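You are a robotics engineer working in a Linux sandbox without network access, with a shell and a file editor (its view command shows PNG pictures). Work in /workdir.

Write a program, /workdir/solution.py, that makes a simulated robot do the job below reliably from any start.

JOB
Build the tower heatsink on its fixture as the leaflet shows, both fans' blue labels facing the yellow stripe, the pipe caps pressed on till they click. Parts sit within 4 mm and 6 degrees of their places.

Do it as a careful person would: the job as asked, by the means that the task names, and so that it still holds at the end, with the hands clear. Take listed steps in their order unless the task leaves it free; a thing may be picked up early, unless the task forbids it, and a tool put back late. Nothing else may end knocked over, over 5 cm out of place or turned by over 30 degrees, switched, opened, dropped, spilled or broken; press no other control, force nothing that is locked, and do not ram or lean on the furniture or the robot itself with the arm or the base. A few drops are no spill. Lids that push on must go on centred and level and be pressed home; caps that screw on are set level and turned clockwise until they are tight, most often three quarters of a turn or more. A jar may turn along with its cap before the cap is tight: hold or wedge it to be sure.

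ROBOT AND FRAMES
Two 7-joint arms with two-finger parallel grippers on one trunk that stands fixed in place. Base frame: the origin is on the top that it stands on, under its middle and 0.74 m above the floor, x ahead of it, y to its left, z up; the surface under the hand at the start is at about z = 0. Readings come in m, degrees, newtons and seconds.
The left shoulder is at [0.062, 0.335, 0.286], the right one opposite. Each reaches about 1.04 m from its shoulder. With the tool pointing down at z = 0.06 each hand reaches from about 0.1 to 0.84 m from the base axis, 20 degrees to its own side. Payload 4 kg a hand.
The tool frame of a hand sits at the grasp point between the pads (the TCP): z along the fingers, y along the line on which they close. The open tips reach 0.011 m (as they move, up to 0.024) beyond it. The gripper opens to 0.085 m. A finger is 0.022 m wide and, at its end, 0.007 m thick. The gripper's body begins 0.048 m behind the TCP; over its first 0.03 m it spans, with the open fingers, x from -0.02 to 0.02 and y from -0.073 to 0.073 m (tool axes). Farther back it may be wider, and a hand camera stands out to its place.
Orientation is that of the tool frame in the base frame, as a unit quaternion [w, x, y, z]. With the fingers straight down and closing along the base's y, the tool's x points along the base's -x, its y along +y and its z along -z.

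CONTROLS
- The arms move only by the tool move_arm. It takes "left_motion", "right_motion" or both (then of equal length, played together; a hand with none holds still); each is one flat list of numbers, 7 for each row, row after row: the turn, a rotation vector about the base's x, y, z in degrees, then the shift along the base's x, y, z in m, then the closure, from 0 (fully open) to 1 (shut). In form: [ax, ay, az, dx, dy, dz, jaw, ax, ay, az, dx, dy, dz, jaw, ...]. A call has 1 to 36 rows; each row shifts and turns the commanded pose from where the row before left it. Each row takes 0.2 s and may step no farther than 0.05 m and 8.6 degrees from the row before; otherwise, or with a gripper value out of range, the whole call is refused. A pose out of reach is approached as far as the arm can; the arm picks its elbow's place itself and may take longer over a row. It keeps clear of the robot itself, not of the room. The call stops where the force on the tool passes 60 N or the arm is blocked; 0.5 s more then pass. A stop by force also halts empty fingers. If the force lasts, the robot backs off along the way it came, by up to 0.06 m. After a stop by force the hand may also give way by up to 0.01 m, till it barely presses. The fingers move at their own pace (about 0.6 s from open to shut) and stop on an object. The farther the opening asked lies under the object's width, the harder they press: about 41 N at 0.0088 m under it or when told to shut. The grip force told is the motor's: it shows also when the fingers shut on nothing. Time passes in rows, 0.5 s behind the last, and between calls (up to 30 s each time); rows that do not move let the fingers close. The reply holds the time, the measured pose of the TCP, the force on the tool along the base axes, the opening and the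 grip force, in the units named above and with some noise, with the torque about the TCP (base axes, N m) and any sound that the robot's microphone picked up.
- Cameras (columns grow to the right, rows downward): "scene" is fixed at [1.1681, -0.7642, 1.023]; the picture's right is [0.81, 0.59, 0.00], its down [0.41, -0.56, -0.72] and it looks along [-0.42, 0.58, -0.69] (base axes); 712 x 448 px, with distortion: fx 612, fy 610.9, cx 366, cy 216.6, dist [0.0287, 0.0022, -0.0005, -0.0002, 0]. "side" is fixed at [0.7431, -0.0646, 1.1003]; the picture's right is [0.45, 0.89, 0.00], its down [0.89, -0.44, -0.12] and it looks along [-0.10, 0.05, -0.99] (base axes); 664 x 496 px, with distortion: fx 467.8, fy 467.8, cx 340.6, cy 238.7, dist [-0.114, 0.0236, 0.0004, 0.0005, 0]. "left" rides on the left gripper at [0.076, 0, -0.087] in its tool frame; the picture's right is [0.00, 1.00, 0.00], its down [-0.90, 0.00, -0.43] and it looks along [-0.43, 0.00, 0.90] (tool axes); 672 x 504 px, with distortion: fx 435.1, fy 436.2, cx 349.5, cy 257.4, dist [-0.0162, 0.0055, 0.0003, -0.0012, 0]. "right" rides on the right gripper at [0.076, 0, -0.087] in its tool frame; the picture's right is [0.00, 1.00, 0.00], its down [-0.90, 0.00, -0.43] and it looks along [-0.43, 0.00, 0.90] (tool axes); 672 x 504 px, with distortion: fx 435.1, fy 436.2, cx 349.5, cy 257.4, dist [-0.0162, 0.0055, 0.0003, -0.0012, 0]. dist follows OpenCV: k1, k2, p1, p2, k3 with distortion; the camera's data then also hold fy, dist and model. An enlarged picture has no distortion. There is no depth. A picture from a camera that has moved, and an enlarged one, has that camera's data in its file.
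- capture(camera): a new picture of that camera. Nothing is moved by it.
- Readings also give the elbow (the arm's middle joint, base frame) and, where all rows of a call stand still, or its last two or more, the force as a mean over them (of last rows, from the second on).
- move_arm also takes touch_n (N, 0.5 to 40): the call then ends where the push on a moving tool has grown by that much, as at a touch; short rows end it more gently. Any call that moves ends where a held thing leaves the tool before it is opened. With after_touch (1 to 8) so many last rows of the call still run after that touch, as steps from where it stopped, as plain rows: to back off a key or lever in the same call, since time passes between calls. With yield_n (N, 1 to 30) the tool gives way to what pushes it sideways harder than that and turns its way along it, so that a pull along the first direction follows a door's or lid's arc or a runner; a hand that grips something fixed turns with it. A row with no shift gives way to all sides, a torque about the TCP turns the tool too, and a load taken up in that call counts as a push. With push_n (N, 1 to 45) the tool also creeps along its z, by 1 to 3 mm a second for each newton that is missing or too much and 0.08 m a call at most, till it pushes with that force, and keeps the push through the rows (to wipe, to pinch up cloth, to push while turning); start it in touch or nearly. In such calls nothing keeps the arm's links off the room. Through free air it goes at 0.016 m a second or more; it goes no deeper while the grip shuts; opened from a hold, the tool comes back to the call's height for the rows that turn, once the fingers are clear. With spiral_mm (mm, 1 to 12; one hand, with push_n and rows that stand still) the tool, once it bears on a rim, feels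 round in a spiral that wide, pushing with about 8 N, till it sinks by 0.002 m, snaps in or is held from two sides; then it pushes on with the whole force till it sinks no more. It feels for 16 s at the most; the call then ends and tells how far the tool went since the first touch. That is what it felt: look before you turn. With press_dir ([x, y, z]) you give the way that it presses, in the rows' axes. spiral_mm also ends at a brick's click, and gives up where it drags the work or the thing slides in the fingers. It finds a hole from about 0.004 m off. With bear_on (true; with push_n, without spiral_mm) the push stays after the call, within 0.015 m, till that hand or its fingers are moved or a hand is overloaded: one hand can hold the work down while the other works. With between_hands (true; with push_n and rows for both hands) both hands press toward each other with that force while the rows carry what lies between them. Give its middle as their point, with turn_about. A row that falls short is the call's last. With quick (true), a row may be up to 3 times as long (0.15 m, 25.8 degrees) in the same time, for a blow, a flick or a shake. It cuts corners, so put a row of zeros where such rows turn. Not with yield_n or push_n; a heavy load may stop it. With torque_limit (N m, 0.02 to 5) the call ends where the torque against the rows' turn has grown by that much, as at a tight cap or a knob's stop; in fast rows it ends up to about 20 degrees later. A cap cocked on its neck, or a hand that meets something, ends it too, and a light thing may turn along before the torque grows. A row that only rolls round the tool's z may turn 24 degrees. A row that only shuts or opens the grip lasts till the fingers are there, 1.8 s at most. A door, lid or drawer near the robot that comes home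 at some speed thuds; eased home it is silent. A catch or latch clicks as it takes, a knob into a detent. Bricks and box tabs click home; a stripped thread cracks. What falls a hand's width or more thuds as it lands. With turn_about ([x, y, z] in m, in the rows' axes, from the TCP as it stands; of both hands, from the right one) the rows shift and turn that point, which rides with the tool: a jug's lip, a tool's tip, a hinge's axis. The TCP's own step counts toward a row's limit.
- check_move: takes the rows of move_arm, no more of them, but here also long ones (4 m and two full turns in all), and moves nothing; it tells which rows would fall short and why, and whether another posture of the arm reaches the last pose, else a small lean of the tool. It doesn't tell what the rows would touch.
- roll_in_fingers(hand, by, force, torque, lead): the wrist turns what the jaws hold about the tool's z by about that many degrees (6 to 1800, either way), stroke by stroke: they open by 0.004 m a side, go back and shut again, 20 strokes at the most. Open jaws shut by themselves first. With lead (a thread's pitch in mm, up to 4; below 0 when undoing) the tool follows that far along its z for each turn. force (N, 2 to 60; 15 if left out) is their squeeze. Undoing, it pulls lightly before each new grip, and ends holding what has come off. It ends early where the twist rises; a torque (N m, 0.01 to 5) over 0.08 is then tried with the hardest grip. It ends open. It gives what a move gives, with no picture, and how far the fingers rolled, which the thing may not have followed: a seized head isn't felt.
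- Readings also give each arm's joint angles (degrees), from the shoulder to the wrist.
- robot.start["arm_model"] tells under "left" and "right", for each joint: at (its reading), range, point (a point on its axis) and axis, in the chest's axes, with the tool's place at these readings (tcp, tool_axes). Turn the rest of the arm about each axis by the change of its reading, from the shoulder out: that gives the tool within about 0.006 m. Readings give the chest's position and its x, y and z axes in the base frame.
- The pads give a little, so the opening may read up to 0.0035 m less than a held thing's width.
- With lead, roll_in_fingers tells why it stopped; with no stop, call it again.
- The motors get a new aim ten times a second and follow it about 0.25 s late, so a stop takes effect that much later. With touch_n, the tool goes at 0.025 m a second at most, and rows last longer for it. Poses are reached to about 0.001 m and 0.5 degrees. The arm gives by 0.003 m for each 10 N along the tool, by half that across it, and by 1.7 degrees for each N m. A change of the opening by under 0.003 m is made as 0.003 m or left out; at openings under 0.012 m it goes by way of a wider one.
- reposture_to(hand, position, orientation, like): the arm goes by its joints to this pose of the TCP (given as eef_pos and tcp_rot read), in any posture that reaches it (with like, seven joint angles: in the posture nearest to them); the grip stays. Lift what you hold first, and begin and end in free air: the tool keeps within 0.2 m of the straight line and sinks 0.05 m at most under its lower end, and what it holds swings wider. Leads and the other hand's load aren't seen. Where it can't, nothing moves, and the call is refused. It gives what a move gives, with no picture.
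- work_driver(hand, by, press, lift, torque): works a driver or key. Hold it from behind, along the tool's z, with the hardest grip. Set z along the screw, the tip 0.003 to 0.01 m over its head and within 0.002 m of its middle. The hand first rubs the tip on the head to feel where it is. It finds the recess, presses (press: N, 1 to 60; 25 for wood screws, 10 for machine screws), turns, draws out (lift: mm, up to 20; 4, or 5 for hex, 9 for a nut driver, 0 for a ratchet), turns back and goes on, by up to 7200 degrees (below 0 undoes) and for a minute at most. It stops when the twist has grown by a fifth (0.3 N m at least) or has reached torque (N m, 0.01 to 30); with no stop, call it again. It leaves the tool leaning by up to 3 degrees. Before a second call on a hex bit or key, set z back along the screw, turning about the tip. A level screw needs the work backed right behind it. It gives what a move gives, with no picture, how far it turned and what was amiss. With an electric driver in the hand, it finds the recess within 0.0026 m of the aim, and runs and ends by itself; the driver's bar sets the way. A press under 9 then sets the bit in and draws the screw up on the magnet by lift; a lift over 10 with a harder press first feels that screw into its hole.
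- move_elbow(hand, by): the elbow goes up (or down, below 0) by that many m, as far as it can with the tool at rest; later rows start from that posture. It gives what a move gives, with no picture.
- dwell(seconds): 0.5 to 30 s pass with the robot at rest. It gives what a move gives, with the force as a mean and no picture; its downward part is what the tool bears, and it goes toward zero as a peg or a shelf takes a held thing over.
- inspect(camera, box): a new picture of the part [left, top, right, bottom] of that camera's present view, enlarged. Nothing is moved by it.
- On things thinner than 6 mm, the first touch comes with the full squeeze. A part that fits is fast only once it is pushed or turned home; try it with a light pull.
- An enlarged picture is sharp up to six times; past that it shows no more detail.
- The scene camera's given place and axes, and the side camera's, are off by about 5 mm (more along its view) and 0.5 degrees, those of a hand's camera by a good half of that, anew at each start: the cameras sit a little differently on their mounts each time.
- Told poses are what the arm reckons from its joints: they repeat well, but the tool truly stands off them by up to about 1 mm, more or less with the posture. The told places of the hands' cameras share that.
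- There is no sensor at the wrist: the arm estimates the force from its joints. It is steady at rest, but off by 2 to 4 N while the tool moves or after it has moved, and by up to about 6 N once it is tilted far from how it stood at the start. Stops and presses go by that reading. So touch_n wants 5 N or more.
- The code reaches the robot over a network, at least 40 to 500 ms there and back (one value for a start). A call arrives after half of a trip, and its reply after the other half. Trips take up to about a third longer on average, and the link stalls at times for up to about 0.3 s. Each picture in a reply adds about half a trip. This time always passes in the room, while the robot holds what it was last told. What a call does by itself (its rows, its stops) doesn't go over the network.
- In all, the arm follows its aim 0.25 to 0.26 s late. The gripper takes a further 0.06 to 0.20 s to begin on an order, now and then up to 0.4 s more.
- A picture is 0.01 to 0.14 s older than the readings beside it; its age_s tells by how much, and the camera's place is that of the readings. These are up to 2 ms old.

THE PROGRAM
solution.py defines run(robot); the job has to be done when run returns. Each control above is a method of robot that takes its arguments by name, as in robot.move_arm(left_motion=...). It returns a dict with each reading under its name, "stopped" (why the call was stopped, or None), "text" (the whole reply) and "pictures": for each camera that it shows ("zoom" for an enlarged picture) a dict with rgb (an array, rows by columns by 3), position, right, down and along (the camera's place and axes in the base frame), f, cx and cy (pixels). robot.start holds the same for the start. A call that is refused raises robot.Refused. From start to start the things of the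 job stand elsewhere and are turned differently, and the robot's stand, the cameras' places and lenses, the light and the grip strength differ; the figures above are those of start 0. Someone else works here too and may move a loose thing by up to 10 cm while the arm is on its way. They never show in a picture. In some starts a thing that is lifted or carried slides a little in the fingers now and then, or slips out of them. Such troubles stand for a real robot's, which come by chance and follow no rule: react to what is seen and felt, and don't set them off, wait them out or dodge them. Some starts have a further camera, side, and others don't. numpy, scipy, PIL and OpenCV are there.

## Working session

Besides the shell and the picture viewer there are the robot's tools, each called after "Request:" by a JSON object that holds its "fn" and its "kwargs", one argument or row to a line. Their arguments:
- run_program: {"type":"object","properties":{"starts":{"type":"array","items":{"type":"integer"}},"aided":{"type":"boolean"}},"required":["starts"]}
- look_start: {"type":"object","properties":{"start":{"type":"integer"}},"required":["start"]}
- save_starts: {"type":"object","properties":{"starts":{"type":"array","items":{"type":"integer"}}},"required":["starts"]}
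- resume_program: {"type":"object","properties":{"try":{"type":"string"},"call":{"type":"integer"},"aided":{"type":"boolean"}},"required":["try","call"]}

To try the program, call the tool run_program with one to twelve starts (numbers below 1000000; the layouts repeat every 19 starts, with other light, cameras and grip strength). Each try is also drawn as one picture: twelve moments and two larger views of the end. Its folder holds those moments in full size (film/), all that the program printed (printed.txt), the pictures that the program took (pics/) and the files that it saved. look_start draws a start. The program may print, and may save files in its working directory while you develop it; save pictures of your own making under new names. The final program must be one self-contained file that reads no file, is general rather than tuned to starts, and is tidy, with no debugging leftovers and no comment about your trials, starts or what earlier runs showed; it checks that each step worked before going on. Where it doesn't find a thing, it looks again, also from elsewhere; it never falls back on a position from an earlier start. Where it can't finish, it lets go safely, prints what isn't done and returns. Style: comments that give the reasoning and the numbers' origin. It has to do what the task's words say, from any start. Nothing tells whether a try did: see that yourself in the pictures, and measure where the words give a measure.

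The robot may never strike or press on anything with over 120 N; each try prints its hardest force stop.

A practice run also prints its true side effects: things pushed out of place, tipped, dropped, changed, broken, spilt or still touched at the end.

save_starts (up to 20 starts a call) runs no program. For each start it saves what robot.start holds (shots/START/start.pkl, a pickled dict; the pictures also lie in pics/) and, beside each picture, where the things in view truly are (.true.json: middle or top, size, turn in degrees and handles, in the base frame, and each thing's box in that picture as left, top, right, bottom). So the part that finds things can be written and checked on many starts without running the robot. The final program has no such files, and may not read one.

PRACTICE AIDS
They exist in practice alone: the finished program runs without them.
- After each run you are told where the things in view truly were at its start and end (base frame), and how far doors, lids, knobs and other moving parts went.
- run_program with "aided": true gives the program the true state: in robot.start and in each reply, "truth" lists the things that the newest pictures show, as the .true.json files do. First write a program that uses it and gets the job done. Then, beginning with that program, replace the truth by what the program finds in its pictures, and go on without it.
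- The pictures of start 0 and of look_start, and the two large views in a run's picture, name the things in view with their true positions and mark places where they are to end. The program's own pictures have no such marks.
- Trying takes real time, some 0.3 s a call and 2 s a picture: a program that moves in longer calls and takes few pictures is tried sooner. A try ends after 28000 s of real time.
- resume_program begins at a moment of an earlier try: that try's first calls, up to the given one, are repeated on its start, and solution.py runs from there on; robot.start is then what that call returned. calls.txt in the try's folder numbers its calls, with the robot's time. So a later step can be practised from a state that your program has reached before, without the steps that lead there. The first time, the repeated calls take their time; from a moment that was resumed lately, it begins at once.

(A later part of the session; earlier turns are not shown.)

```bash
cd /workdir; cat dev/p1_geometry.py dev/p2_vision.py
```

```text
import copy
from collections import defaultdict

import numpy as np
from scipy import fft, ndimage, optimize
from scipy.spatial.transform import Rotation

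MM = 0.001
X, Y, Z = np.eye(3)

# ------------------------------------------------------------------ poses
# A pose is a 4 x 4 matrix.  Angles are in degrees and lengths in m, unless marked as mm.

DOWN = np.diag([-1.0, 1.0, -1.0])       # the tool's axes with the fingers straight down


def turn(vector):
    return Rotation.from_rotvec(vector, degrees=True).as_matrix()


def turn_vector(matrix):
    return Rotation.from_matrix(matrix).as_rotvec(degrees=True)


def unit(v):
    return v / np.maximum(np.linalg.norm(v, axis=-1, keepdims=True), 1e-12)


def pose(position=(0, 0, 0), rotation=np.eye(3)):
    T = np.eye(4)
    T[:3, :3], T[:3, 3] = rotation, position
    return T


def flat_pose(position, yaw):
    return pose(position, turn(Z * yaw))


def inverse(T):
    return pose(-T[:3, :3].T @ T[:3, 3], T[:3, :3].T)


def apply(T, points):
    return np.asarray(points, float) @ T[:3, :3].T + T[:3, 3]


def shifted(T, shift):
    return pose(T[:3, 3] + shift, T[:3, :3])


def yaw_of(T):
    return np.degrees(np.arctan2(T[1, 0], T[0, 0]))


def wrap(angle, period=360.0):
    return (angle + period / 2) % period - period / 2


def attitude(yaw, lean=0.0):
    """Fingers down.  The camera is on the side -x at yaw 0, -y at 90, +x at 180 and +y at 270.
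    A lean tips the fingers toward the camera's side; at 25 degrees the camera looks straight down."""
    return turn(Z * yaw) @ DOWN @ turn(Y * lean)


def to_angles(R, middle):
    """A tool attitude as (swing about x, swing about y, yaw).  The yaw is counted within half a turn
    of the middle of the wrist's range, so going straight between two triples never passes its stop."""
    axis = np.cross(-Z, R[:, 2])
    swing = unit(axis) * np.degrees(np.arctan2(np.linalg.norm(axis), -R[2, 2]))
    return np.array([swing[0], swing[1], middle + wrap(yaw_of(turn(-swing) @ R @ DOWN) - middle)])


def from_angles(angles):
    return turn([angles[0], angles[1], 0]) @ attitude(angles[2])


# ------------------------------------------------------------------ the gripper (from its data sheet)

OPEN = 0.085
CAMERA = pose([0.076, 0, -0.0875], turn(Y * -25.5) @ np.array([[0, -1, 0], [1, 0, 0], [0, 0, 1.0]]))


def facing(point, rotation, distance):
    """The tool's pose, in this attitude, at which its camera looks at the point from that far."""
    camera = pose(rotation=rotation) @ CAMERA
    return pose(point - camera[:3, 2] * distance - camera[:3, 3], rotation)


def tip_reach(width):
    """How far the fingertips stand beyond the TCP.  They swing on links 57 mm long, which gives
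    the stated 11 mm when open and 24 mm when shut."""
    across = 0.0376 - (OPEN - width) / 2
    return min(0.024, 0.011 + np.sqrt(0.05715 ** 2 - across ** 2) - 0.043)


def finger_boxes(width):
    """Boxes (low corner, high corner; tool frame) round the pads and the links behind them."""
    tip, half = tip_reach(width), width / 2
    boxes = []
    for low, high in (([-0.0118, half - 0.001, tip - 0.039], [0.0118, half + 0.015, tip + 0.001]),
                      ([-0.016, half, tip - 0.06], [0.016, half + 0.035, tip - 0.037]),
                      ([-0.021, 0, -0.1], [0.021, 0.073, -0.048])):
        boxes += [(low, high), ([low[0], -high[1], low[2]], [high[0], -low[1], high[2]])]
    return np.array(boxes)


def hand_balls(width):
    """Balls (centre in the tool's frame, radius) round the knuckles, the palm, the wrist and the camera."""
    return np.array([[0, s * (width / 2 + 0.018), -0.035, 0.02] for s in (-1, 1)]
                    + [[0, s * 0.03, -0.065, 0.03] for s in (-1, 1)]
                    + [[0, 0, -0.11, 0.045], [0, 0, -0.17, 0.05], [0, 0, -0.25, 0.06], [0.076, 0, -0.1, 0.033]])


# ------------------------------------------------------------------ pictures

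class View:
    """A picture of a hand's camera, taken with the TCP at `tcp`.  `mount` corrects where the camera
    sits on the hand; `width` is the gripper's opening, which tells what the fingers hide."""

    def __init__(self, picture, tcp, mount, width):
        # The camera's axes come with one more decimal than the tool's quaternion.
        axes = np.stack([picture["right"], picture["down"], picture["along"]], 1)
        self.tool = pose(tcp, Rotation.from_matrix(axes).as_matrix() @ CAMERA[:3, :3].T)
        self.pose = self.tool @ CAMERA @ mount
        self.width = width
        self.rgb = np.asarray(picture["rgb"], np.float32)
        self.grey = np.median(self.rgb)
        self.size = np.array(self.rgb.shape[1::-1])
        self.focal = np.array([picture["f"], picture.get("fy", picture["f"])])
        self.centre = np.array([picture["cx"], picture["cy"]])
        self.dist = picture.get("dist")

    @property
    def eye(self):
        return self.pose[:3, 3]

    def _distort(self, q):
        if self.dist is None:
            return q
        k1, k2, p1, p2, k3 = self.dist
        x, y = q[..., 0], q[..., 1]
        r2 = np.minimum(x * x + y * y, 4.0)
        gain = 1 + r2 * (k1 + r2 * (k2 + r2 * k3))
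        return np.stack([x * gain + 2 * p1 * x * y + p2 * (r2 + 2 * x * x),
                         y * gain + p1 * (r2 + 2 * y * y) + 2 * p2 * x * y], -1)

    def project(self, points):
        local = (points - self.eye) @ self.pose[:3, :3]
        return self._distort(local[..., :2] / np.maximum(local[..., 2:], 1e-3)) * self.focal + self.centre

    def rays(self, pixels):
        seen = (np.asarray(pixels, float) - self.centre) / self.focal
        q = seen
        for _ in range(5):
            q = q + seen - self._distort(q)
        return unit(np.concatenate([q, np.ones_like(q[..., :1])], -1) @ self.pose[:3, :3].T)

    def at_height(self, pixels, z):
        rays = self.rays(pixels)
        return self.eye + rays * ((z - self.eye[2]) / rays[..., 2:])

    def pixel_size(self, points):
        return np.maximum((points - self.eye) @ self.pose[:3, 2], 1e-3) / self.focal[0]

    def sees(self, points):
        """Which points lie in the picture and not behind this hand's fingers."""
        pixels = self.project(points)
        free = np.all((pixels > 2) & (pixels < self.size - 3), -1)
        to_tool = inverse(self.tool)
        eye = apply(to_tool, self.eye)
        way = apply(to_tool, points) - eye + 1e-9
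        for low, high in finger_boxes(self.width):
            a, b = (low - eye) / way, (high - eye) / way
            enter, leave = np.minimum(a, b).max(-1), np.maximum(a, b).min(-1)
            free &= ~((enter < leave) & (enter < 0.995))
        return free

    def colour(self, pixels):
        where = [pixels[..., 1], pixels[..., 0]]
        return np.stack([ndimage.map_coordinates(self.rgb[..., c], where, order=1, mode="nearest")
                         for c in range(3)], -1)

    def colour_at(self, T, points):
        return self.colour(self.project(apply(T, points)))

    def only_copper(self):
        """The picture with copper light and all else black.  Nothing else on the bench is redder than
        grey, so the reddest of what is not plainly copper tells the camera's colour cast."""
        red, green, blue = np.moveaxis(ndimage.gaussian_filter(self.rgb, (1, 1, 0)) + 10, -1, 0)
        cast = max(1.0, np.percentile((red / green)[red < 1.28 * green], 90))
        redness = red / cast - green - 0.2 * np.maximum(green - blue, 0)        # the last term drops the yellow stripe
        redness = ndimage.grey_closing(redness, int(0.006 * self.focal[0] / self.eye[2]) | 1)      # fills highlights
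        view = copy.copy(self)
        view.rgb = np.repeat(np.clip(6 * redness, 0, 100)[..., None], 3, -1)
        return view

    def plan(self, z, step):
        """The picture as a map of the level plane at height z: points, colours, what is in sight."""
        corners = self.at_height(self.size * np.array([[0, 0], [0, 1], [1, 0], [1, 1]]), z)[:, :2]
        low = np.maximum(corners.min(0), self.eye[:2] - 0.45)
        high = np.minimum(corners.max(0), self.eye[:2] + 0.45)
        xs, ys = np.meshgrid(*[np.arange(a, b, step) for a, b in zip(low, high)], indexing="ij")
        points = np.stack([xs, ys, np.full_like(xs, z)], -1)
        return points, self.colour(self.project(points)), self.sees(points)


def edge_field(image, blur):
    """Edges as complex numbers: the angle is twice that of the gradient (counted from the first
    image axis), so light-dark and dark-light are alike; the size runs up to 1 for any clear edge,
    so that black parts count as much as shiny ones."""
    a = ndimage.gaussian_filter(image, (blur, blur, 0), order=(1, 0, 0)) * blur
    b = ndimage.gaussian_filter(image, (blur, blur, 0), order=(0, 1, 0)) * blur
    power = (a * a + b * b).sum(-1)
    floor = max(4 * np.median(power), 0.02 * np.percentile(power, 90), 2.0)
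    field = ((a + 1j * b) ** 2).sum(-1) / (power + floor)
    return field * np.sqrt((power + 1e-6) / (ndimage.maximum_filter(power, 2 * int(1.5 * blur) + 1) + 1e-6))


def image_normals(view, points, tangents):
    pixels = view.project(points)
    along = unit(view.project(points + 1e-4 * tangents) - pixels)
    return pixels, along[..., ::-1] * [1, -1]


def scan(view, outline, z, yaws, least, step=1.25 * MM):
    """Level poses at height z, best first, at which the outline lies on edges of the picture."""
    points, image, seen = view.plan(z, step)
    field = edge_field(image, 1.0) * ndimage.binary_erosion(seen, iterations=2)
    model, tangents, _ = outline(np.array([0, 0, 1.0]))
    model, tangents = (v[np.abs(model[:, 2]) < 1.5 * MM] for v in (model, tangents))
    size = [fft.next_fast_len(n + int(0.12 / step)) for n in seen.shape]
    spectrum = fft.fft2(field.astype(np.complex64), size)
    best, best_yaw = np.full(seen.shape, -1.0), np.zeros(seen.shape)
    for yaw in yaws:
        R = turn(Z * yaw)
        cells, t = np.round((model @ R.T)[:, :2] / step).astype(int), tangents @ R.T
        stamp = np.zeros(size, np.complex64)
        np.add.at(stamp, tuple(cells.T), -(t[:, 0] + 1j * t[:, 1]) ** 2 / len(t))
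        score = fft.ifft2(spectrum * np.conj(fft.fft2(stamp))).real[:seen.shape[0], :seen.shape[1]]
        best_yaw[score > best] = yaw
        best = np.maximum(best, score)
    peaks = np.argwhere((best == ndimage.maximum_filter(best, 11)) & (best > least))
    peaks = sorted(map(tuple, peaks), key=lambda cell: -best[cell])
    return [flat_pose(points[cell], best_yaw[cell]) for cell in peaks]


def ranked(views, outline, poses, blur=0.7 * MM):
    """Many poses near each other, in the order of how well their outline lies on edges of the
    pictures.  Each line counts alike, as it is the short ones that fix a long part lengthwise."""
    middle = len(poses) // 2
    scores = 1e-6 * (np.arange(len(poses)) == middle)
    for view in views:
        model, tangents, line = outline(apply(inverse(poses[middle]), view.eye))
        placed = apply(poses[middle], model)
        keep = np.flatnonzero(view.sees(placed))
        if len(keep) < 8:
            continue
        keep = keep[::1 + len(keep) // 160]
        model, tangents, line = model[keep], tangents[keep], line[keep]
        weight = 1 / np.maximum(np.bincount(line)[line], 5)
        field = edge_field(view.rgb, max(1.0, blur / np.median(view.pixel_size(placed))))
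        for first in range(0, len(poses), 2000):
            chunk = poses[first:first + 2000]
            turned = chunk[:, :3, :3].transpose(0, 2, 1)
            pixels, normals = image_normals(view, model @ turned + chunk[:, None, :3, 3], tangents @ turned)
            cells = np.clip(np.round(pixels).astype(int), 0, view.size - 1)
            wanted = (normals[..., 1] - 1j * normals[..., 0]) ** 2
            scores[first:first + 2000] += (field[cells[..., 1], cells[..., 0]] * wanted).real @ weight
    return poses[np.argsort(-scores)]


def moves(rows):
    """Poses from rows of x, y, z (mm) and turns about them (degrees)."""
    poses = np.tile(np.eye(4), (len(rows), 1, 1))
    poses[:, :3, :3], poses[:, :3, 3] = turn(rows[:, 3:]), rows[:, :3] * MM
    return poses


def variations(T, frame, **spans):
    """Poses round T.  spans: x, y, z (mm) and rx, ry, rz (degrees) as (half range, step), meant in
    the axes and about the origin of `frame`."""
    axes = [np.arange(-spans[k][0], spans[k][0] + 1e-6, spans[k][1]) if k in spans else [0.0]
            for k in ("x", "y", "z", "rx", "ry", "rz")]
    return frame @ moves(np.stack(np.meshgrid(*axes, indexing="ij"), -1).reshape(-1, 6)) @ inverse(frame) @ T


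def home_in(views, outline, guess, stray):
    """A search in all six freedoms, too many for a grid: poses are strewn round the guess, then ever
    closer round the best ones, while the pictures are blurred less and less."""
    chance, best = np.random.default_rng(0), guess[None]
    for share, blur in ((1, 2.5), (0.4, 2.0), (0.25, 1.4), (0.12, 1.0), (0.06, 0.7)):
        poses = best[np.arange(3000) % len(best)] @ moves(chance.normal(size=(3000, 6)) * stray * share)
        poses[1500] = best[0]
        best = ranked(views, outline, poses, blur * MM)[:40]
    return best[0]


def nearest_edges(view, points, tangents, reach):
    """Looks across each model edge, up to `reach` to both sides, for the edge in the picture.
    Gives where it is (pixels), the direction across it, and whether there is a clear one."""
    pixels, normals = image_normals(view, points, tangents)
    span = np.maximum(reach / view.pixel_size(points), 2.0)[:, None]
    offsets = np.arange(-np.ceil(span.max()) - 3, np.ceil(span.max()) + 3.1, 0.5)
    line = pixels[:, None] + offsets[:, None] * normals[:, None]
    sideways = (normals[:, ::-1] * [1, -1])[:, None]
    profile = sum(view.colour(line + k * sideways) for k in (-1, 0, 1)) / 3
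    # Blur acts on the light, not on its gamma-coded value; left coded, bright faces seem too large.
    light = (profile / 255) ** 2.2
    profile = 255 / 2.2 * light / (light.mean((1, 2), keepdims=True) + 1e-4) ** (1.2 / 2.2)
    slope = np.linalg.norm(ndimage.gaussian_filter1d(profile, 1.6, axis=1, order=1), axis=-1) * 2
    peak = (slope >= np.roll(slope, 1, 1)) & (slope >= np.roll(slope, -1, 1)) & (np.abs(offsets) <= span)
    merit = peak * np.sqrt(slope) * (1 - 0.6 * (offsets / span) ** 2)
    at, rows = np.clip(merit.argmax(1), 1, len(offsets) - 2), np.arange(len(points))
    before, top, after = slope[rows, at - 1], slope[rows, at], slope[rows, at + 1]
    fine = np.clip(0.5 * (after - before) / np.maximum(2 * top - before - after, 1e-6), -1, 1)
    clear = (merit.max(1) > 0) & (top > 3.0)        # grain alone gives slopes of 1 to 2 grey levels a pixel
    return pixels + (offsets[at] + 0.5 * fine)[:, None] * normals, normals, clear


class Fit:
    """An outline drawn onto the edges of one or more pictures.

    slack: how far the pose may stray from the guess (standard deviations: x, y, z in mm, then turns
    about them in degrees), in the axes of `frame`; 0 holds that freedom fixed.
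    Results: pose; support, the share of the outline in sight that lies on edges, each line or ring
    counting alike; weakest, the same for the second worst line alone (a part of another length, or
    one that is mistaken by a hole, misses at two lines at least)."""

    def __init__(self, views, outline, guess, slack, frame=None, reaches=(2.0, 1.0, 0.5)):
        self.views, self.outline, self.pose = views, outline, guess
        self.support = self.weakest = 0.0
        frame = pose(guess[:3, 3]) if frame is None else frame
        for reach in reaches:
            if not self._match(reach * MM):
                return
            self._solve(guess, frame, np.asarray(slack, float), reach)
        if self._match(reaches[-1] * MM):
            hit = self.clear & (np.abs(self._errors(self.pose)) < self.limit)
            shares = sorted(hit[self.line == n].mean() for n in set(self.line) if np.sum(self.line == n) > 3)
            if len(shares) >= 2 * len(views):
                self.support, self.weakest = np.mean(shares), shares[2 * len(views) - 1]

    def _match(self, reach):
        self.matches, marks = [], []
        for number, view in enumerate(self.views):
            model, tangents, line = self.outline(apply(inverse(self.pose), view.eye))
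            seen = view.sees(apply(self.pose, model))
            if seen.sum() < 8:
                return False
            points = apply(self.pose, model[seen])
            pixels, normals, clear = nearest_edges(view, points, tangents[seen] @ self.pose[:3, :3].T, reach)
            self.matches.append((view, model[seen], pixels, normals))
            limit = np.maximum(0.6 * reach, 0.9 * view.pixel_size(points)) / MM
            marks.append((line[seen] + 100 * number, clear, limit))
        self.line, self.clear, self.limit = map(np.concatenate, zip(*marks))
        return True

    def _errors(self, T):
        """How far each point lies from its edge, in mm at the part's distance."""
        errors = []
        for view, model, pixels, normals in self.matches:
            points = apply(T, model)
            errors.append(((view.project(points) - pixels) * normals).sum(-1) * view.pixel_size(points) / MM)
        return np.concatenate(errors)

    def _solve(self, guess, frame, slack, reach):
        def placed(v):
            return frame @ pose(v[:3] * MM, turn(v[3:])) @ inverse(frame) @ guess

        so_far = inverse(frame) @ self.pose @ inverse(guess) @ frame
        v = np.concatenate([so_far[:3, 3] / MM, turn_vector(so_far[:3, :3])])
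        free = np.flatnonzero(slack)
        noise = 0.5         # mm a point: far more than its scatter, since neighbours share their errors
        for _ in range(5):
            e = self._errors(placed(v))
            J = np.stack([(self._errors(placed(v + 0.01 * np.eye(6)[k])) - e) / 0.01 for k in free], 1)
            weight = self.clear / (1 + (e / (0.25 * reach)) ** 2) ** 2 / noise ** 2
            v[free] -= np.linalg.solve(J.T @ (J * weight[:, None]) + np.diag(slack[free] ** -2),
                                       J.T @ (weight * e) + v[free] / slack[free] ** 2)
        self.pose = placed(v)


# ------------------------------------------------------------------ outlines
# An outline gives, for an eye in the part's frame, points on its visible edges, their tangents and
# the number of the line that each belongs to.  The helpers' arguments are in mm.

def segment(a, b, spacing=2.5):
    a, b = np.array(a, float), np.array(b, float)
    shares = np.linspace(0, 1, max(2, int(np.linalg.norm(b - a) / spacing) + 1))[:, None]
    return (a + shares * (b - a)) * MM, np.tile(unit(b - a), (len(shares), 1))


def ring(centre, radius, count=24):
    angle = np.arange(count) * 2 * np.pi / count
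    outward = np.stack([np.cos(angle), np.sin(angle), 0 * angle], 1)
    return (np.array(centre) + radius * outward) * MM, np.cross(Z, outward)


def sides(half_x, half_y, z=0.0, corner=1.5):
    """The four straight sides of a level rectangle, without its corners."""
    x, y = half_x - corner, half_y - corner
    return ([segment([s * half_x, -y, z], [s * half_x, y, z]) for s in (-1, 1)]
            + [segment([-x, s * half_y, z], [x, s * half_y, z]) for s in (-1, 1)])


def joined(pieces):
    points, tangents = zip(*pieces)
    return np.concatenate(points), np.concatenate(tangents), np.repeat(range(len(points)), [len(p) for p in points])


def fixed_outline(pieces):
    edges = joined(pieces)
    return lambda eye: edges


def laid(outline, upright):
    """The outline in another frame, in which the part's own frame has the pose `upright`."""
    def edges(eye):
        points, tangents, line = outline(apply(inverse(upright), eye))
        return apply(upright, points), tangents @ upright[:3, :3].T, line
    return edges


def flanks(eye, low, high, spacing=2.5):
    """The two lines along which the eye grazes a cylinder or cone on the z axis; low and high are
    its ends as (z, radius)."""
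    eye = eye / MM
    away, bearing = np.hypot(eye[0], eye[1]), np.arctan2(eye[1], eye[0])
    at_eye = low[1] + (high[1] - low[1]) * (eye[2] - low[0]) / (high[0] - low[0])
    if abs(at_eye) >= away:
        return []
    lines = []
    for angle in bearing + np.array([-1, 1]) * np.arccos(at_eye / away):
        outward = np.array([np.cos(angle), np.sin(angle), 0])
        lines.append(segment(low[1] * outward + low[0] * Z, high[1] * outward + high[0] * Z, spacing))
    return lines


def arc(eye, z, radius, toward, count=24):
    """The half of a rim that is turned toward the eye (toward = 1) or away from it (-1)."""
    points, tangents = ring([0, 0, z], radius, count)
    keep = toward * (unit(points[:, :2]) @ unit(eye[:2] + 1e-9)) > 0.2
    return points[keep], tangents[keep]
```

```bash
cd /workdir; cat dev/p3_fixture.py dev/p4_parts.py
```

```text
# ------------------------------------------------------------------ the fixture

FIXTURE_TOP = 0.018
FIXTURE = fixed_outline(sides(69.3, 79.3) + [segment([57.3, -75, 0], [57.3, 75, 0])] * 2)
STRIPE = segment([63, -70, 0], [63, 70, 0], 10)[0]
SOCKETS = np.array([[x * 25.3, y * 31.5, 6.0] for x in (-1, 1) for y in (-1, 1)]) * MM


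def find_fixture(view):
    """The fixture's pose to a few mm: the middle of its top, x toward the yellow stripe."""
    for guess in scan(view, FIXTURE, FIXTURE_TOP, np.arange(0, 180, 2), 0.2)[:5]:
        for T in (guess, guess @ flat_pose([0, 0, 0], 180)):
            r, g, b = np.median(view.colour(view.project(apply(T, STRIPE))), 0)
            if b < 0.7 * min(r, g) and r > 0.8 * g:
                return Fit([view], FIXTURE, T, [5, 5, 0, 0, 0, 3], reaches=(4.0, 2.0)).pose
    return None


def find_sockets(view, guess):
    """The dark hex sockets of the four locator screws, as pixels; None unless all four are clear."""
    radius = 0.85 * MM / view.pixel_size(guess[:3, 3])
    grey = view.rgb.mean(-1)
    darkness = ndimage.gaussian_filter(ndimage.grey_closing(grey, size=int(3 * radius) | 1) - grey, radius / 2)
    poses = variations(guess, guess, x=(9, 0.5), y=(9, 0.5), z=(6, 3), rz=(2, 0.5))
    points = SOCKETS @ poses[:, :3, :3].transpose(0, 2, 1) + poses[:, None, :3, 3]
    pixels = view.project(points)
    found = ndimage.map_coordinates(darkness, [pixels[..., 1], pixels[..., 0]], order=1)
    best = np.argmax(np.log(found + 1).sum(1))
    if found[best].min() < 8 or not view.sees(points[best]).all():
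        return None
    centres = []
    for centre in pixels[best]:
        for _ in range(4):
            near = np.round(centre) + np.mgrid[-12:13, -12:13].reshape(2, -1).T
            level, away = view.colour(near).mean(-1), np.linalg.norm(near - centre, axis=1) / radius
            dark, light = level[away < 1.7].min(), np.median(level[(away > 1.7) & (away < 2.3)])
            weight = np.maximum(0.3 * dark + 0.7 * light - level, 0) * (away < 1.7) + 1e-9
            centre = weight @ near / weight.sum()
        centres.append(centre)
    return np.array(centres)


def calibrate(sightings, guess):
    """Where the camera truly sits on the hand, from the sockets as seen in several postures.
    Gives that correction, the fixture's pose as this arm reckons it, and the misfit in mm."""
    def unknowns(v):
        return pose(v[:3] * MM, turn(v[3:6])), guess @ flat_pose(v[6:9] * MM, v[9])

    def misfit(v):
        mount, fixture = unknowns(v)
        points, errors = apply(fixture, SOCKETS), []
        for view, pixels in sightings:
            view.pose = view.tool @ CAMERA @ mount
            errors.append((view.project(points) - pixels) * view.pixel_size(points)[:, None] / MM)
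        return np.ravel(errors)

    # Sockets are seen to 0.15 mm; the mount is good to 3 mm and 0.4 degrees, the height to 1 mm.
    spread = np.array([3, 3, 3, 0.4, 0.4, 0.4, 20, 20, 1, 5])
    v = optimize.least_squares(lambda v: np.concatenate([misfit(v) / 0.15, v / spread]), np.zeros(10), loss="soft_l1", f_scale=2).x
    return (*unknowns(v), np.sqrt(np.mean(misfit(v) ** 2)))


# ------------------------------------------------------------------ the parts
# A part's frame has its origin in the middle of its top, y along its row of holes and z up; a
# fan's x points out of its label.  The sizes (mm) were measured on the parts.

HOLES = (33, 11, -11, -33)
MAT = 0.006             # the top of the two mats that the parts are laid out on
RAILS = 0.014           # the top of the two rails that hold the thin bracket off its mat


def holes(radius=4.4):
    return [ring([0, y, 0], radius) for y in HOLES]


def pipe_tip(eye):
    return [ring([0, 0, 0], 1.05, 16)] + (flanks(eye, (-7, 4), (-0.5, 1.5), 0.8) or [arc(eye, -7, 4, -1, 32)])


def standing_pipe(eye):
    """Its foot is left out, being sunk in the rack or the base."""
    return joined(pipe_tip(eye) + flanks(eye, (-90, 4), (-8, 4), 5))


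def whole_pipe(eye):
    return joined(pipe_tip(eye) + flanks(eye, (-149, 4), (-8, 4), 5) + [arc(eye, -151, 3.9, 1, 40)])


def pipe_side(eye):
    """A lying pipe, as far as it looks copper: its rim mirrors the ground."""
    tip = joined(flanks(eye, (-7, 3.7), (-0.3, 1.4), 0.8) + [arc(eye, 0.2, 1, 1, 12)])[:2]
    return joined([tip, *flanks(eye, (-149, 3.7), (-8, 3.7), 5), arc(eye, -152, 3.5, 1, 40)])


def quarters(radius):
    return list(zip(*(np.split(v, 4) for v in ring([0, 0, 0], radius, 40))))


CAP_TOP = quarters(6.55)                        # its side mirrors the ground
CAP_FROM_AFAR = fixed_outline(quarters(6.9))    # glare spreads the top by about a third of a pixel


def whole_cap(eye):
    return joined(CAP_TOP + [arc(eye, -21, 7.7, 1, 32)])


def cap_side(eye):
    """A lying cap.  Its closed end is chamfered, and the other one shows the bore."""
    top = ring([0, 0, 0], 6.55, 40) if eye[2] > 0.03 else arc(eye, 0, 6.55, 1, 40)
    bore = [ring([0, 0, -21], 4.3, 24), arc(eye, -21, 7.7, -1, 40)] if eye[2] < -0.05 else []
    return joined(flanks(eye, (-20, 7.8), (-2, 7.8), 1.5) + [top, arc(eye, -2, 7.8, 1, 40), arc(eye, -21, 7.7, 1, 40)] + bore)


def on_face(side, y, z, radius, count):
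    """A circle on one of a fan's two faces."""
    points, tangents = (v[:, [2, 0, 1]] for v in ring([y, z, side * 12.5], radius, count))
    return points, tangents


FAN_TOP = ([segment([s * 12.5, -33, 0], [s * 12.5, 33, 0]) for s in (-1, 1)]
           + [segment([-11, s * 39.8, -4.3], [11, s * 39.8, -4.3], 1.5) for s in (-1, 1)])


def fan_outline(eye):
    if abs(eye[0]) < 0.03:
        return joined(FAN_TOP)
    side = np.sign(eye[0])
    return joined(FAN_TOP + [segment([side * 12.5, s * 40, -8], [side * 12.5, s * 40, -68]) for s in (-1, 1)]
                  + [on_face(side, 0, -40, 15, 32)] + [on_face(side, s * 34.6, -5.4, 2.2, 8) for s in (-1, 1)])


def is_blue(colour):
    r, g, b = np.moveaxis(colour, -1, 0)
    return (b > 1.6 * r) & (b > 1.25 * g)


def shows_label(view, fan):
    """Whether the face on the fan's +x side is the one with the label.  That is blue all over,
    while the hub on the other face has only a blue ring."""
    spots = np.concatenate([on_face(1, 0, -40, radius, 12)[0] for radius in (2, 4, 6, 8, 10)])
    return is_blue(view.colour(view.project(apply(fan, spots)))).mean() > 0.8


def copper(colours):
    """0 to 1: how much redder than blue a colour is.  All else on the bench is grey, green or blue."""
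    r, g, b = np.moveaxis(colours, -1, 0)
    return np.clip(4 * np.minimum(r - b, 2 * (r - 0.8 * g)) / (r + b + 20), 0, 1)


class Grip:
    """A way to hold a part.  width: the part between the pads; spare: further opening to get round
    it; depth: fingertips below its frame; offset: fingertips from its middle toward the hand's own
    end; across: and to one side; short: how much sooner they may touch the ground (all mm); lean: of
    the hand toward that end (degrees).
    A grip with `then` only serves to set the part down so that it can be taken better.  For that the
    hand leans outward by the first angle, with its camera turned from the top by the second."""

    def __init__(self, width, spare, depth, offset=0, lean=0, across=0, short=None, then=None):
        self.width, self.opening, self.depth = width * MM, (width + spare) * MM, depth * MM
        self.tips = np.array([offset, across, -depth]) * MM
        self.short = (short or max(1.5, 0.3 * depth)) * MM
        self.lean, self.then = lean, then

    def tool(self, yaw):
        """The tool's pose in the part's frame."""
        R = attitude(yaw, self.lean)
        return pose(turn(Z * yaw) @ self.tips - R[:, 2] * tip_reach(self.width), R)


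def shifting(width, spare, depth, *offsets, short=None):
    """Upright grips that move a part, as it is, to where there is more room."""
    return [Grip(width, spare, depth, offset, short=short, then=(0, 0)) for offset in (0, *offsets)]


class Kind:
    """A sort of part, standing upright.
    half: half its size in x and y; height: from its foot to its top (mm);
    seat: its top above the fixture's top once it is built in (the lowest one of its sort; mm);
    sure: the least support and weakest line at which a fit counts as this part;
    rim, bores: its edges; the pipes hide the bores once it is built in;
    outline, in_hand: outlines to use instead while it stands loose and while it is held;
    shade: a test of its top's colour, given the greys of the picture, of the ground round it and of its holes;
    stray: how far it may be from where a picture from high above puts it, as `slack` in Fit."""

    def __init__(self, name, half, height, seat, grips, sure, rim=(), bores=(), outline=None, in_hand=None,
                 shade=None, stray=(7, 7, 12, 8, 12, 4)):
        self.name, self.grips, self.sure, self.shade, self.stray = name, grips, sure, shade, np.array(stray)
        self.outline = outline or fixed_outline([*rim, *bores])
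        self.held_outline = in_hand or self.outline
        self.rim_outline = fixed_outline(rim) if rim else outline
        self.half, self.height, self.seat = np.array(half) * MM, height * MM, seat * MM
        self.round = half[0] == half[1] < 10
        self.standing, self.upright, self.fallen = self, np.eye(4), []

    def after_a_fall(self, half, height, grips, sure, upright=np.eye(4), outline=None, **more):
        """The same part resting on another side, with a frame of its own that has z up.  `upright` is
        the standing part's frame in that one, needed where it is built in without being set down."""
        state = Kind(self.name, half, height, 0, grips, sure, outline=outline and laid(outline, upright), **more)
        state.standing, state.upright = self, upright
        self.fallen.append(state)
        return state

    def looks_right(self, view, T):
        spots = np.array([[x, y, 0] for x in (-0.6, 0.6) for y in (-0.55, 0, 0.55)]) * [*self.half, 0]
        spots[:, 0] = np.clip(spots[:, 0], -0.01, 0.01)
        around = view.colour_at(T, ring([0, 0, 0], 1.35 * self.half[1] / MM)[0]).mean(1)
        top = np.median(view.colour_at(T, spots), 0)
        inside = view.colour_at(T, np.outer(HOLES, Y) * MM).mean()
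        return self.shade is None or self.shade(top, view.grey, np.percentile(around, 60), inside)

    def matches(self, fit, share=1.0):
        return fit.support >= share * self.sure[0] and fit.weakest >= share * self.sure[1]


# The pipes stand up to 128 mm above a part's seat, but the palm is only 71 mm behind the fingertips.
# So the low parts are held near one end with the hand leaning outward, which lets it take them all
# the way down.  The depths keep the pads' lower corners off what lies beneath.  Further grips are
# for when a neighbour is in a finger's way, or the bracket has left its rails.
UPRIGHT = (6, 6, 12, 0, 0, 0)
BASE = Kind("base block", (19, 42), 24, 24, [Grip(38, 16, 15), Grip(38, 8, 10, 22), Grip(38, 8, 10, -22)], (0.7, 0.3),
            sides(19, 42), holes(4.1), shade=lambda top, grey, *_: top[0] > 1.1 * top[2] or top.min() > 1.2 * grey)
PIPE = Kind("heat pipe", (4, 4), 152, 156, [Grip(8, 20, 36)], (0.6, 0.3),
            outline=standing_pipe, in_hand=whole_pipe, stray=UPRIGHT)
BRACKET = Kind("spring bracket", (19, 64), 3, 27,
               [Grip(38, 14, 3, 44, 38), *shifting(38, 14, 3.5, 30, -30, short=2)], (0.6, 0.2),
               sides(19, 64, corner=10) + [ring([0, y, 11], 4.7) for y in (-58, 58)], holes())
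CRADLE = Kind("fan cradle", (52, 52), 27, 54, [Grip(44, 10, 2.5, 21, 35), *shifting(44, 10, 12, 20, -20)], (0.62, 0.0),
              sides(22, 52)[:2] + sides(22, 52, corner=3)[2:]
              + [segment([s * 52, -44, 3], [s * 52, 44, 3], 4) for s in (-1, 1)], holes(),
              shade=lambda top, grey, *_: top.mean() < 1.15 * grey and not is_blue(top))
FIN = Kind("fin pack", (22, 52), 14, 70, [Grip(44, 10, 7.5, 36, 22), *shifting(44, 10, 8, 38, -38)], (0.7, 0.3),
           sides(22, 52), holes(4.3), shade=lambda top, grey, *_: top.mean() > 0.95 * grey and not is_blue(top))
FAN = Kind("fan", (12.5, 40), 80, 124, [Grip(80, 5, 25)], (0.55, 0.0), FAN_TOP, outline=fan_outline,
           shade=lambda top, grey, *_: top.mean() < 1.4 * grey and not is_blue(top))
COVER = Kind("top cover", (52, 52), 18, 138, [Grip(36, 16, 6), *shifting(36, 10, 6, 30, -30)], (0.7, 0.3),
             sides(18, 50, corner=8), holes(), shade=lambda top, *_: is_blue(top))
CAP = Kind("pipe cap", (8, 8), 21, 159, [Grip(15.6, 14, 14)], (0.8, 0.6), CAP_TOP, in_hand=whole_cap,
           shade=lambda top, grey, around, _: top.mean() > 1.08 * around, stray=UPRIGHT)

# A lying pipe, cap or fan is taken with the hand leaning toward its top end.  Once the part is turned
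# upright, the hand then points a little downward, clear of the bench and with its camera on top.
LYING_PIPE = PIPE.after_a_fall(
    (4, 76), 4, [Grip(8, 16, 2.6, -16, -15, short=3), *shifting(8, 16, 5, 45, short=3)], (0.54, 0.5),
    pose(Y * 0.076, turn(X * -90)), pipe_side, rim=sides(3.7, 74)[:2], stray=(6, 18, 12, 9, 0, 3))
LYING_CAP = CAP.after_a_fall(
    (7.8, 10.5), 7.8, [Grip(15.6, 12, 2.5, -3.5, -20, short=2), *shifting(15.6, 12, 5, short=3)], (0.7, 0.4),
    pose(Y * 0.0105, turn(X * -90)), cap_side, rim=sides(7.8, 10.5), shade=CAP.shade, stray=(6, 6, 10, 4, 0, 10))
LYING_FAN = FAN.after_a_fall(
    (40, 40), 25, [Grip(80, 5, 16, -15, -20, then=(70, 0)), *shifting(80, 5, 12)], (0.6, 0.2),
    rim=sides(40, 40, corner=6) + [ring([0, 0, 0], 15, 32)],
    bores=[ring([x, y, 0], 2.2, 8) for x in (-34.6, 34.6) for y in (-34.6, 34.6)], stray=(7, 7, 10, 10, 10, 4))

# The others are stood on the bench leaning past their balance, and tip onto the right side when let
# go: by 50 degrees from an edge, and by 55 + 62 degrees from upside down.  The cover is too wide for
# the fingers and is then pinched by one of its lips, which are 3 mm thick and 6 mm high.
TIP, FLIP = (50, 90), (62, 180)
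FIN.after_a_fall((7, 52), 44, [Grip(14, 14, 14, offset, then=TIP) for offset in (0, 25)], (0.65, 0.4),
                 rim=sides(7, 51.6), shade=lambda top, *_: top.max() < 1.25 * top.min(), stray=(7, 7, 6, 1, 1, 4))
BASE.after_a_fall((12, 42), 38, [Grip(24, 14, 10, then=TIP)], (0.82, 0.6), rim=sides(12, 41.5), shade=BASE.shade)
BASE.after_a_fall((19, 42), 24, [Grip(38, 12, 8, 22, 55, then=FLIP)], (0.8, 0.5), rim=sides(19, 42),
                  shade=lambda top, grey, _, inside: min(top.mean(), inside) > max(grey, 0.8 * top.mean()))
BRACKET.after_a_fall((19, 64), 14, [Grip(38, 14, 2, 44, 55, then=FLIP)], (0.7, 0.3),
                     rim=sides(19, 64, corner=10), bores=holes())
COVER.after_a_fall((52, 52), 12, [Grip(3, 14, -8, 30, 55, across, then=FLIP) for across in (-50, 50)], (0.7, 0.3),
                   rim=sides(52, 52, corner=7)[2:] + sides(50.5, 46, 6)[:2], bores=holes(), shade=CRADLE.shade)
CAP.after_a_fall((8, 8), 21, [Grip(15.6, 14, 9, then=(60, 0))], (0.8, 0.6),
                 rim=quarters(7.6) + quarters(4.3), stray=UPRIGHT)

HALF_TURN = flat_pose([0, 0, 0], 180)
SOFT = (3.0, 2.0, 1.7)      # reaches for the soft edges of a lying pipe's colour


# ------------------------------------------------------------------ finding parts

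def pipe_candidates(view, ground):
    """Places where a copper streak rises from that height as a standing pipe would."""
    points, _, seen = view.plan(ground, 2 * MM)
    redness = ndimage.gaussian_filter(copper(view.rgb), 1.5)
    score = np.zeros(seen.shape)
    heights = np.arange(0.036, 0.152, 0.008)
    for z in heights:
        pixels = view.project(points + z * Z)
        score += ndimage.map_coordinates(redness, [pixels[..., 1], pixels[..., 0]], order=1) / len(heights)
    peaks = np.argwhere((score == ndimage.maximum_filter(score, 15)) & (score > 0.5))
    return [pose(points[cell] + PIPE.height * Z) for cell in sorted(map(tuple, peaks), key=lambda c: -score[c])]


def fit_near(kind, view, guess, span, outline=None):
    """Fits a part within `span` mm of the guess, at about its height and slant."""
    outline, frame = outline or kind.outline, pose(guess[:3, 3])
    if kind.round:          # their edges are small and close together, so the search has to be fine
        near = ranked([view], outline, variations(guess, frame, x=(span, 0.4), y=(span, 0.4)), 0.3 * MM)[0]
        return Fit([view], outline, near, [3, 3, 0, 0, 0, 0], reaches=(0.7, 0.5))
    if kind is LYING_PIPE:
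        return Fit([view.only_copper()], kind.rim_outline, guess, [2, 0, 0, 0, 0, 2], guess, SOFT)
    near = ranked([view], outline, variations(guess, frame, x=(span, 1), y=(span, 1), rz=(span / 2, 1)))[0]
    return Fit([view], outline, near, [3, 3, 1.5, 0.3, 0.3, 3])


def lying_pipe_candidates(view, ground):
    """Poses along which the picture is copper, with the share of the length that is."""
    view, axis = view.only_copper(), segment([0, -82, 0], [0, 82, 0])[0]
    guesses = scan(view, LYING_PIPE.rim_outline, ground + LYING_PIPE.height, np.arange(0, 180, 1.5), 0.15)[:30]
    guesses = [slid for T in guesses for slid in variations(T, T, y=(60, 4))]       # its flanks do not fix it lengthwise
    shares = [np.average(view.colour_at(T, axis)[:, 0] > 25, weights=0.2 - np.abs(axis[:, 1])) for T in guesses]
    return [(share, T) for share, T in zip(shares, guesses) if share > 0.55]


def find(kind, view, ground, allowed):
    """Parts of this kind that rest at that height, in a picture from high above: how well each fits, and
    its pose.  A level one that is in full sight gets over 0.62, one that is askew still about 0.4."""
    if kind is LYING_PIPE:
        found, apart = sorted(lying_pipe_candidates(view, ground), key=lambda pair: -pair[0]), 0.075
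        found = [(share, T) for share, T in found if allowed(T)]
    else:
        outline = CAP_FROM_AFAR if kind is CAP else kind.outline
        if kind is PIPE:
            guesses = pipe_candidates(view, ground)
        else:
            yaws = [0] if kind.round else np.arange(0, 180, 3)
            guesses = scan(view, kind.rim_outline if kind is LYING_CAP else outline, ground + kind.height, yaws, 0.25)
        guesses = [T for T in guesses[:150] if kind.looks_right(view, T) and allowed(T)]
        fits = [fit_near(kind, view, T, 4, outline) for T in guesses[:12]]
        fits.sort(key=lambda fit: -fit.support - 0.3 * fit.weakest)
        for fit in fits[:4]: log("survey", kind.name, kind.half / MM, six(fit.pose), quality(fit))  # dev
        found, apart = [(fit.support, fit.pose) for fit in fits if fit.support > 0.38], 1.8 * kind.half[0]
    kept = []
    for support, T in found:
        if all(np.linalg.norm(T[:2, 3] - other[:2, 3]) > apart for _, other in kept):
            kept.append((support, T))
    return kept


def fit_askew(kind, views, guess):
    """Fits a part that has come to rest near the guess, maybe at another height or on a slant.
    It takes pictures from several sides, for one alone tells little of either."""
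    reaches = (1.2, 0.7, 0.5) if kind.half[0] < 0.01 else (3.0, 2.0, 1.0, 0.5)
    if kind is LYING_PIPE:
        views, reaches = [view.only_copper() for view in views], SOFT
    starts = [home_in(views, kind.outline, guess, kind.stray)]
    if kind in (LYING_PIPE, LYING_CAP):         # either end may be the top
        starts.append(home_in(views, kind.outline, starts[0] @ HALF_TURN, kind.stray * [0.3, 0.7, 0.3, 0.3, 0, 0.3]))
    fits = [Fit(views, kind.outline, T, np.minimum(kind.stray, 5), T, reaches) for T in starts]
    for fit in fits:        # the arm's reckoning errs differently in each posture, so each picture judges by itself
        alone = [Fit([view], kind.outline, fit.pose, [0.7, 0.7, 0, 0, 0, 0], reaches=reaches[-2:]) for view in views]
        fit.support, fit.weakest = np.mean([(one.support, one.weakest) for one in alone], 0)
    return max(fits, key=lambda fit: fit.support)


def way_out(views, pipe):
    """The shift that draws a lying pipe out from under the rim of the cradle or the cover, if it lies there."""
    axis = np.arange(-0.07, 0.071, 0.005)[:, None] * Y
    bare = np.median([view.only_copper().colour_at(pipe, axis)[:, 0] for view in views], 0) > 25
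    hidden = 0.005 * (bare.argmax() - bare[::-1].argmax())
    return pipe[:3, 1] * (hidden + 0.025 * np.sign(hidden)) * (abs(hidden) > 0.007)
```

```bash
cd /workdir; cat dev/p5_hand.py dev/debug.py
```

```text
# ------------------------------------------------------------------ moving a hand

CROSSING = 0.195        # the tallest things, the tower's pipes, end at 0.174 m; all crosses above this


class Trouble(Exception):
    """Something did not work; the text tells what."""


class Setback(Trouble):
    """A trouble after which the step can be begun again."""


class Load:
    """A part in the fingers.  held: its pose in the tool's frame; origin: where it was taken from;
    hang: how far it can reach below the TCP."""

    def __init__(self, kind, grip, held, origin):
        self.kind, self.grip, self.held, self.origin = kind, grip, held, origin
        self.hang = max(np.linalg.norm(apply(held, [0, 0, -kind.height])), 0.03)


class Hand:
    def __init__(self, robot, name):
        self.robot, self.name = robot, name
        self.side = 1 if name == "left" else -1
        self.inward = 180 - 90 * self.side          # the yaw with the camera toward the bench's middle
        self.middle = 180 - 25 * self.side          # the wrist's mid-range when reaching to the fixture
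        self.mount = np.eye(4)
        self.opening = OPEN
        self.load = None
        self.clicks = 0
        self.reply = robot.start
        self.aim = self.pose                        # where the rows sent so far should have put the tool

    def reading(self, name):
        return np.array(self.reply[f"{self.name}_{name}"], float)

    @property
    def pose(self):
        return pose(self.reading("eef_pos"), Rotation.from_quat(np.roll(self.reading("tcp_rot"), -1)).as_matrix())

    @property
    def width(self):
        return float(self.reading("gripper_width"))

    def offset(self, target):
        """Distance (m) and angle (degrees) from the measured pose to a target."""
        gap = inverse(self.pose) @ target
        return np.linalg.norm(gap[:3, 3]), np.linalg.norm(turn_vector(gap[:3, :3]))

    def _rows(self, start, end, step):
        first, last = to_angles(start[:3, :3], self.middle), to_angles(end[:3, :3], self.middle)
        shift, swing = end[:3, 3] - start[:3, 3], last - first
        count = max(np.linalg.norm(shift) / (step or 0.028), (np.linalg.norm(swing[:2]) + abs(swing[2])) / 5)
        shares = np.linspace(0, 1, max(1, int(np.ceil(count))) + 1)
        if step is None:        # eased at both ends; the fastest row is 1.5 times the mean one
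            shares = shares ** 2 * (3 - 2 * shares)
        turns = [from_angles(first + swing * share) for share in shares]
        return [[*turn_vector(turns[k + 1] @ turns[k].T), *shift * (shares[k + 1] - shares[k])]
                for k in range(len(shares) - 1)]

    def move(self, *targets, opening=None, step=None, rest=1, **options):
        """Goes straight through the targets, in even rows of `step` if that is given.
        Tells whether it got through without a stop."""
        if opening is not None:
            self.opening = min(opening, OPEN)
        distance, angle = self.offset(self.aim)
        if distance > 2 * MM or angle > 1:
            self.aim = self.pose
        rows = []
        for target in targets:
            rows += self._rows(self.aim, target, step)
            self.aim = target
        rows += [[0] * 6] * rest
        for first in range(0, len(rows), 36):
            motion = [float(v) for row in rows[first:first + 36] for v in (*row, 1 - self.opening / OPEN)]
            self.reply = self.robot.move_arm(**{f"{self.name}_motion": motion}, **options)
            log_move(self, options)  # dev
            sounds = self.reply["text"].partition("heard:")[2].partition("\n")[0]
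            self.clicks += "snap" in sounds or "click" in sounds
            if self.reply["stopped"]:
                self.aim = self.pose
                break
        if self.load and (self.width < self.load.grip.width - 4 * MM or "left the tool" in str(self.reply["stopped"])):
            name, self.load = self.load.kind.name, None
            raise Setback(f"the {name} slipped out of the fingers")
        return not self.reply["stopped"]

    def go(self, *targets, **options):
        """A move through free air, which has to arrive."""
        through = self.move(*targets, **options)
        if through and self.offset(targets[-1])[0] > 0.005:       # as after a press, which leaves the aim too low
            through = self.move(targets[-1], rest=3)
        distance, angle = self.offset(targets[-1])
        if not through or distance > 0.01 or angle > 5:
            raise Setback(f"the {self.name} arm was held up ({self.reply['stopped'] or 'out of reach'})")

    def nudge(self, shift, **options):
        """Adds a shift to whatever was asked last, also under load."""
        self.aim = self.pose
        return self.move(shifted(self.aim, shift), **options)

    def settle(self, target):
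        """Goes to the target and makes up what a long move has left over.  The joints stick and slip
        by about 0.6 mm, so nothing finer is asked for, and only part of the gap is sent at a time."""
        self.go(target, rest=2)
        for _ in range(3):
            gap = target[:3, 3] - self.pose[:3, 3]
            if np.abs(gap[:2]).max() < 0.7 * MM and abs(gap[2]) < 1.2 * MM:
                break
            self.aim = shifted(target, -0.6 * gap)
            self.go(target)

    def travel(self, target, wary=False, **options):
        """Up, across above everything, and down to the target; if wary, feeling its way down."""
        shoulder = self.reading("joint angles")[:3]
        if not self.load and (abs(shoulder[0]) > 90 or shoulder[1] < -15 or abs(shoulder[2]) > 100):
            self.park()         # passing close to the shoulder has wound the arm up toward its stops
        level = CROSSING + (self.load.hang if self.load else 0.03)
        wary = wary and target[2, 3] < level
        here, over = self.pose, shifted(target, Z * max(0, level - target[2, 3]))
        way = [shifted(here, Z * max(0, level - here[2, 3])), over]
        self.go(*way, *[target] * (not wary), rest=2, **options)
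        if wary and self.feel(target, 5 * MM, 10, rest=2):
            raise Setback(f"the {self.name} hand met something on its way down")

    def reach(self, target, opening=OPEN):
        """Takes the empty hand to a pose, feeling its way once it is low; tells whether it got there."""
        try:
            distance, angle = self.offset(target)
            if distance > 0.11 or angle > 20 or target[2, 3] > CROSSING:
                self.travel(target, wary=True, opening=opening)
            else:
                self.feel(target, 5 * MM, 10, rest=2, opening=opening)
            distance, angle = self.offset(target)
            if distance < 0.01 and angle < 5 and not self.reply["stopped"]:
                return True
        except Setback as setback:
            print("Setback:", setback)
        self.withdraw(0, 0.04, step=0.01, rest=3)
        return False

    def feel(self, target, step, force=7, rest=0, **options):
        """Goes to the target in rows of `step` until it feels a touch; tells whether it felt one."""
        return not self.move(target, step=step, rest=rest, touch_n=force, **options)

    def lower(self, depth, step, force=7):
        return self.feel(shifted(self.aim, -Z * depth), step, force)

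    def rise(self, height, **options):
        self.go(shifted(self.pose, Z * height), **options)

    def withdraw(self, level, least=0.0, **options):
        """Takes the empty hand up to that level, or as near to it as the arm reaches."""
        self.move(shifted(self.pose, Z * max(least, level - self.pose[2, 3])), **options)

    def set_opening(self, opening):
        self.move(opening=opening, rest=4)

    def let_go(self):
        opening, self.load = self.load.grip.opening, None
        self.set_opening(opening)

    def park(self):
        """Aside and out of the other arm's way, elbow up and wrist in the middle of its range."""
        self.withdraw(0.35)
        self.reply = self.robot.reposture_to(
            hand=self.name, position=[0.45, 0.34 * self.side, 0.35], like=[0, 20, 0, 95, 0, 65, 0],
            orientation=[float(v) for v in np.roll(Rotation.from_matrix(attitude(180)).as_quat(), 1)])
        self.aim = self.pose

    def look(self, point=None, radius=0.0):
        """A picture of this hand's camera; with a point, enlarged to `radius` round it."""
        picture = None
        if point is not None:
            lens = self.robot.start["pictures"][self.name]
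            local = apply(inverse(self.pose @ CAMERA @ self.mount), point)
            size = np.array(lens["rgb"].shape[1::-1])
            half = size / size[1] * radius * lens["f"] / local[2]
            if np.all(2 * half < size):
                centre = np.clip(local[:2] / local[2] * lens["f"] + [lens["cx"], lens["cy"]], half, size - half)
                box = [int(v) for v in (*(centre - half), *(centre + half))]
                picture = self.robot.inspect(camera=self.name, box=box)["pictures"]["zoom"]
        if picture is None:
            picture = self.robot.capture(camera=self.name)["pictures"][self.name]
        log_picture(self, picture)  # dev
        return View(picture, self.pose[:3, 3], self.mount, self.width)

    def look_from(self, point, rotation, distance, radius=1.0, aside=0.0):
        """A picture from that far in that attitude, or from as near to there as the hand gets."""
        self.reach(facing(point + aside, rotation, distance))
        return self.look(point, radius)


import pickle
from PIL import Image, ImageDraw
np.set_printoptions(suppress=True, precision=2, linewidth=200)
_N = [0]; _S = []
def six(T): return np.round(np.concatenate([T[:3, 3] * 1e3, turn_vector(T[:3, :3])]), 1)
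def quality(f): return f"q {f.support:.2f}/{f.weakest:.2f}"
def log(*a):
    a = list(a)
    if a and isinstance(a[-1], Job):
        j = a.pop(); _S.append(dict(time=a[-1], mounts={h.name: h.mount.tolist() for h in j.tower}, tower={h.name: T.tolist() for h, T in j.tower.items()}, active=j.active.name))
        pickle.dump(_S, open("state.pkl", "wb"))
    if a and isinstance(a[-1], Fit):
        fit, kind, view = a.pop(), a.pop(), a.pop()
        I = Image.fromarray((255 * (view.rgb / 255) ** 0.8).astype(np.uint8)); D = ImageDraw.Draw(I)
        P = apply(fit.pose, fit.outline(apply(inverse(fit.pose), view.eye))[0])
        for (u, v), s in zip(view.project(P), view.sees(P)): D.rectangle([u - .5, v - .5, u + .5, v + .5], fill=(255, 0, 0) if s else (255, 255, 0))
        I.save(f"o{_N[0]:03d}_{a[0]}.jpg", quality=88); a.append(f"#{_N[0]}")
    with open("log.txt", "a") as f: print(*a, file=f)
def log_move(h, options):
    r = h.reply
    extra = [l[:260] for l in r["text"].split("\n") if not l.startswith(("left_", "right_", "time", "chest", "left joints", "right joints"))]
    with open("log.txt", "a") as f:
        print("      mv", h.name[0], r["time"], h.reading("eef_pos") * 1e3, "d", np.round((h.pose[:3, 3] - h.aim[:3, 3]) * 1e3, 1), "F", h.reading("force"), "w", round(h.width * 1e3, 1),
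              "q", np.round(h.reading("joint angles")).astype(int), options or "", extra or "", file=f)
def log_picture(h, p):
    _N[0] += 1
    pickle.dump(dict(p, tcp=h.pose[:3, 3], mount=h.mount, width=h.width), open(f"v{_N[0]:03d}.pkl", "wb"))
```

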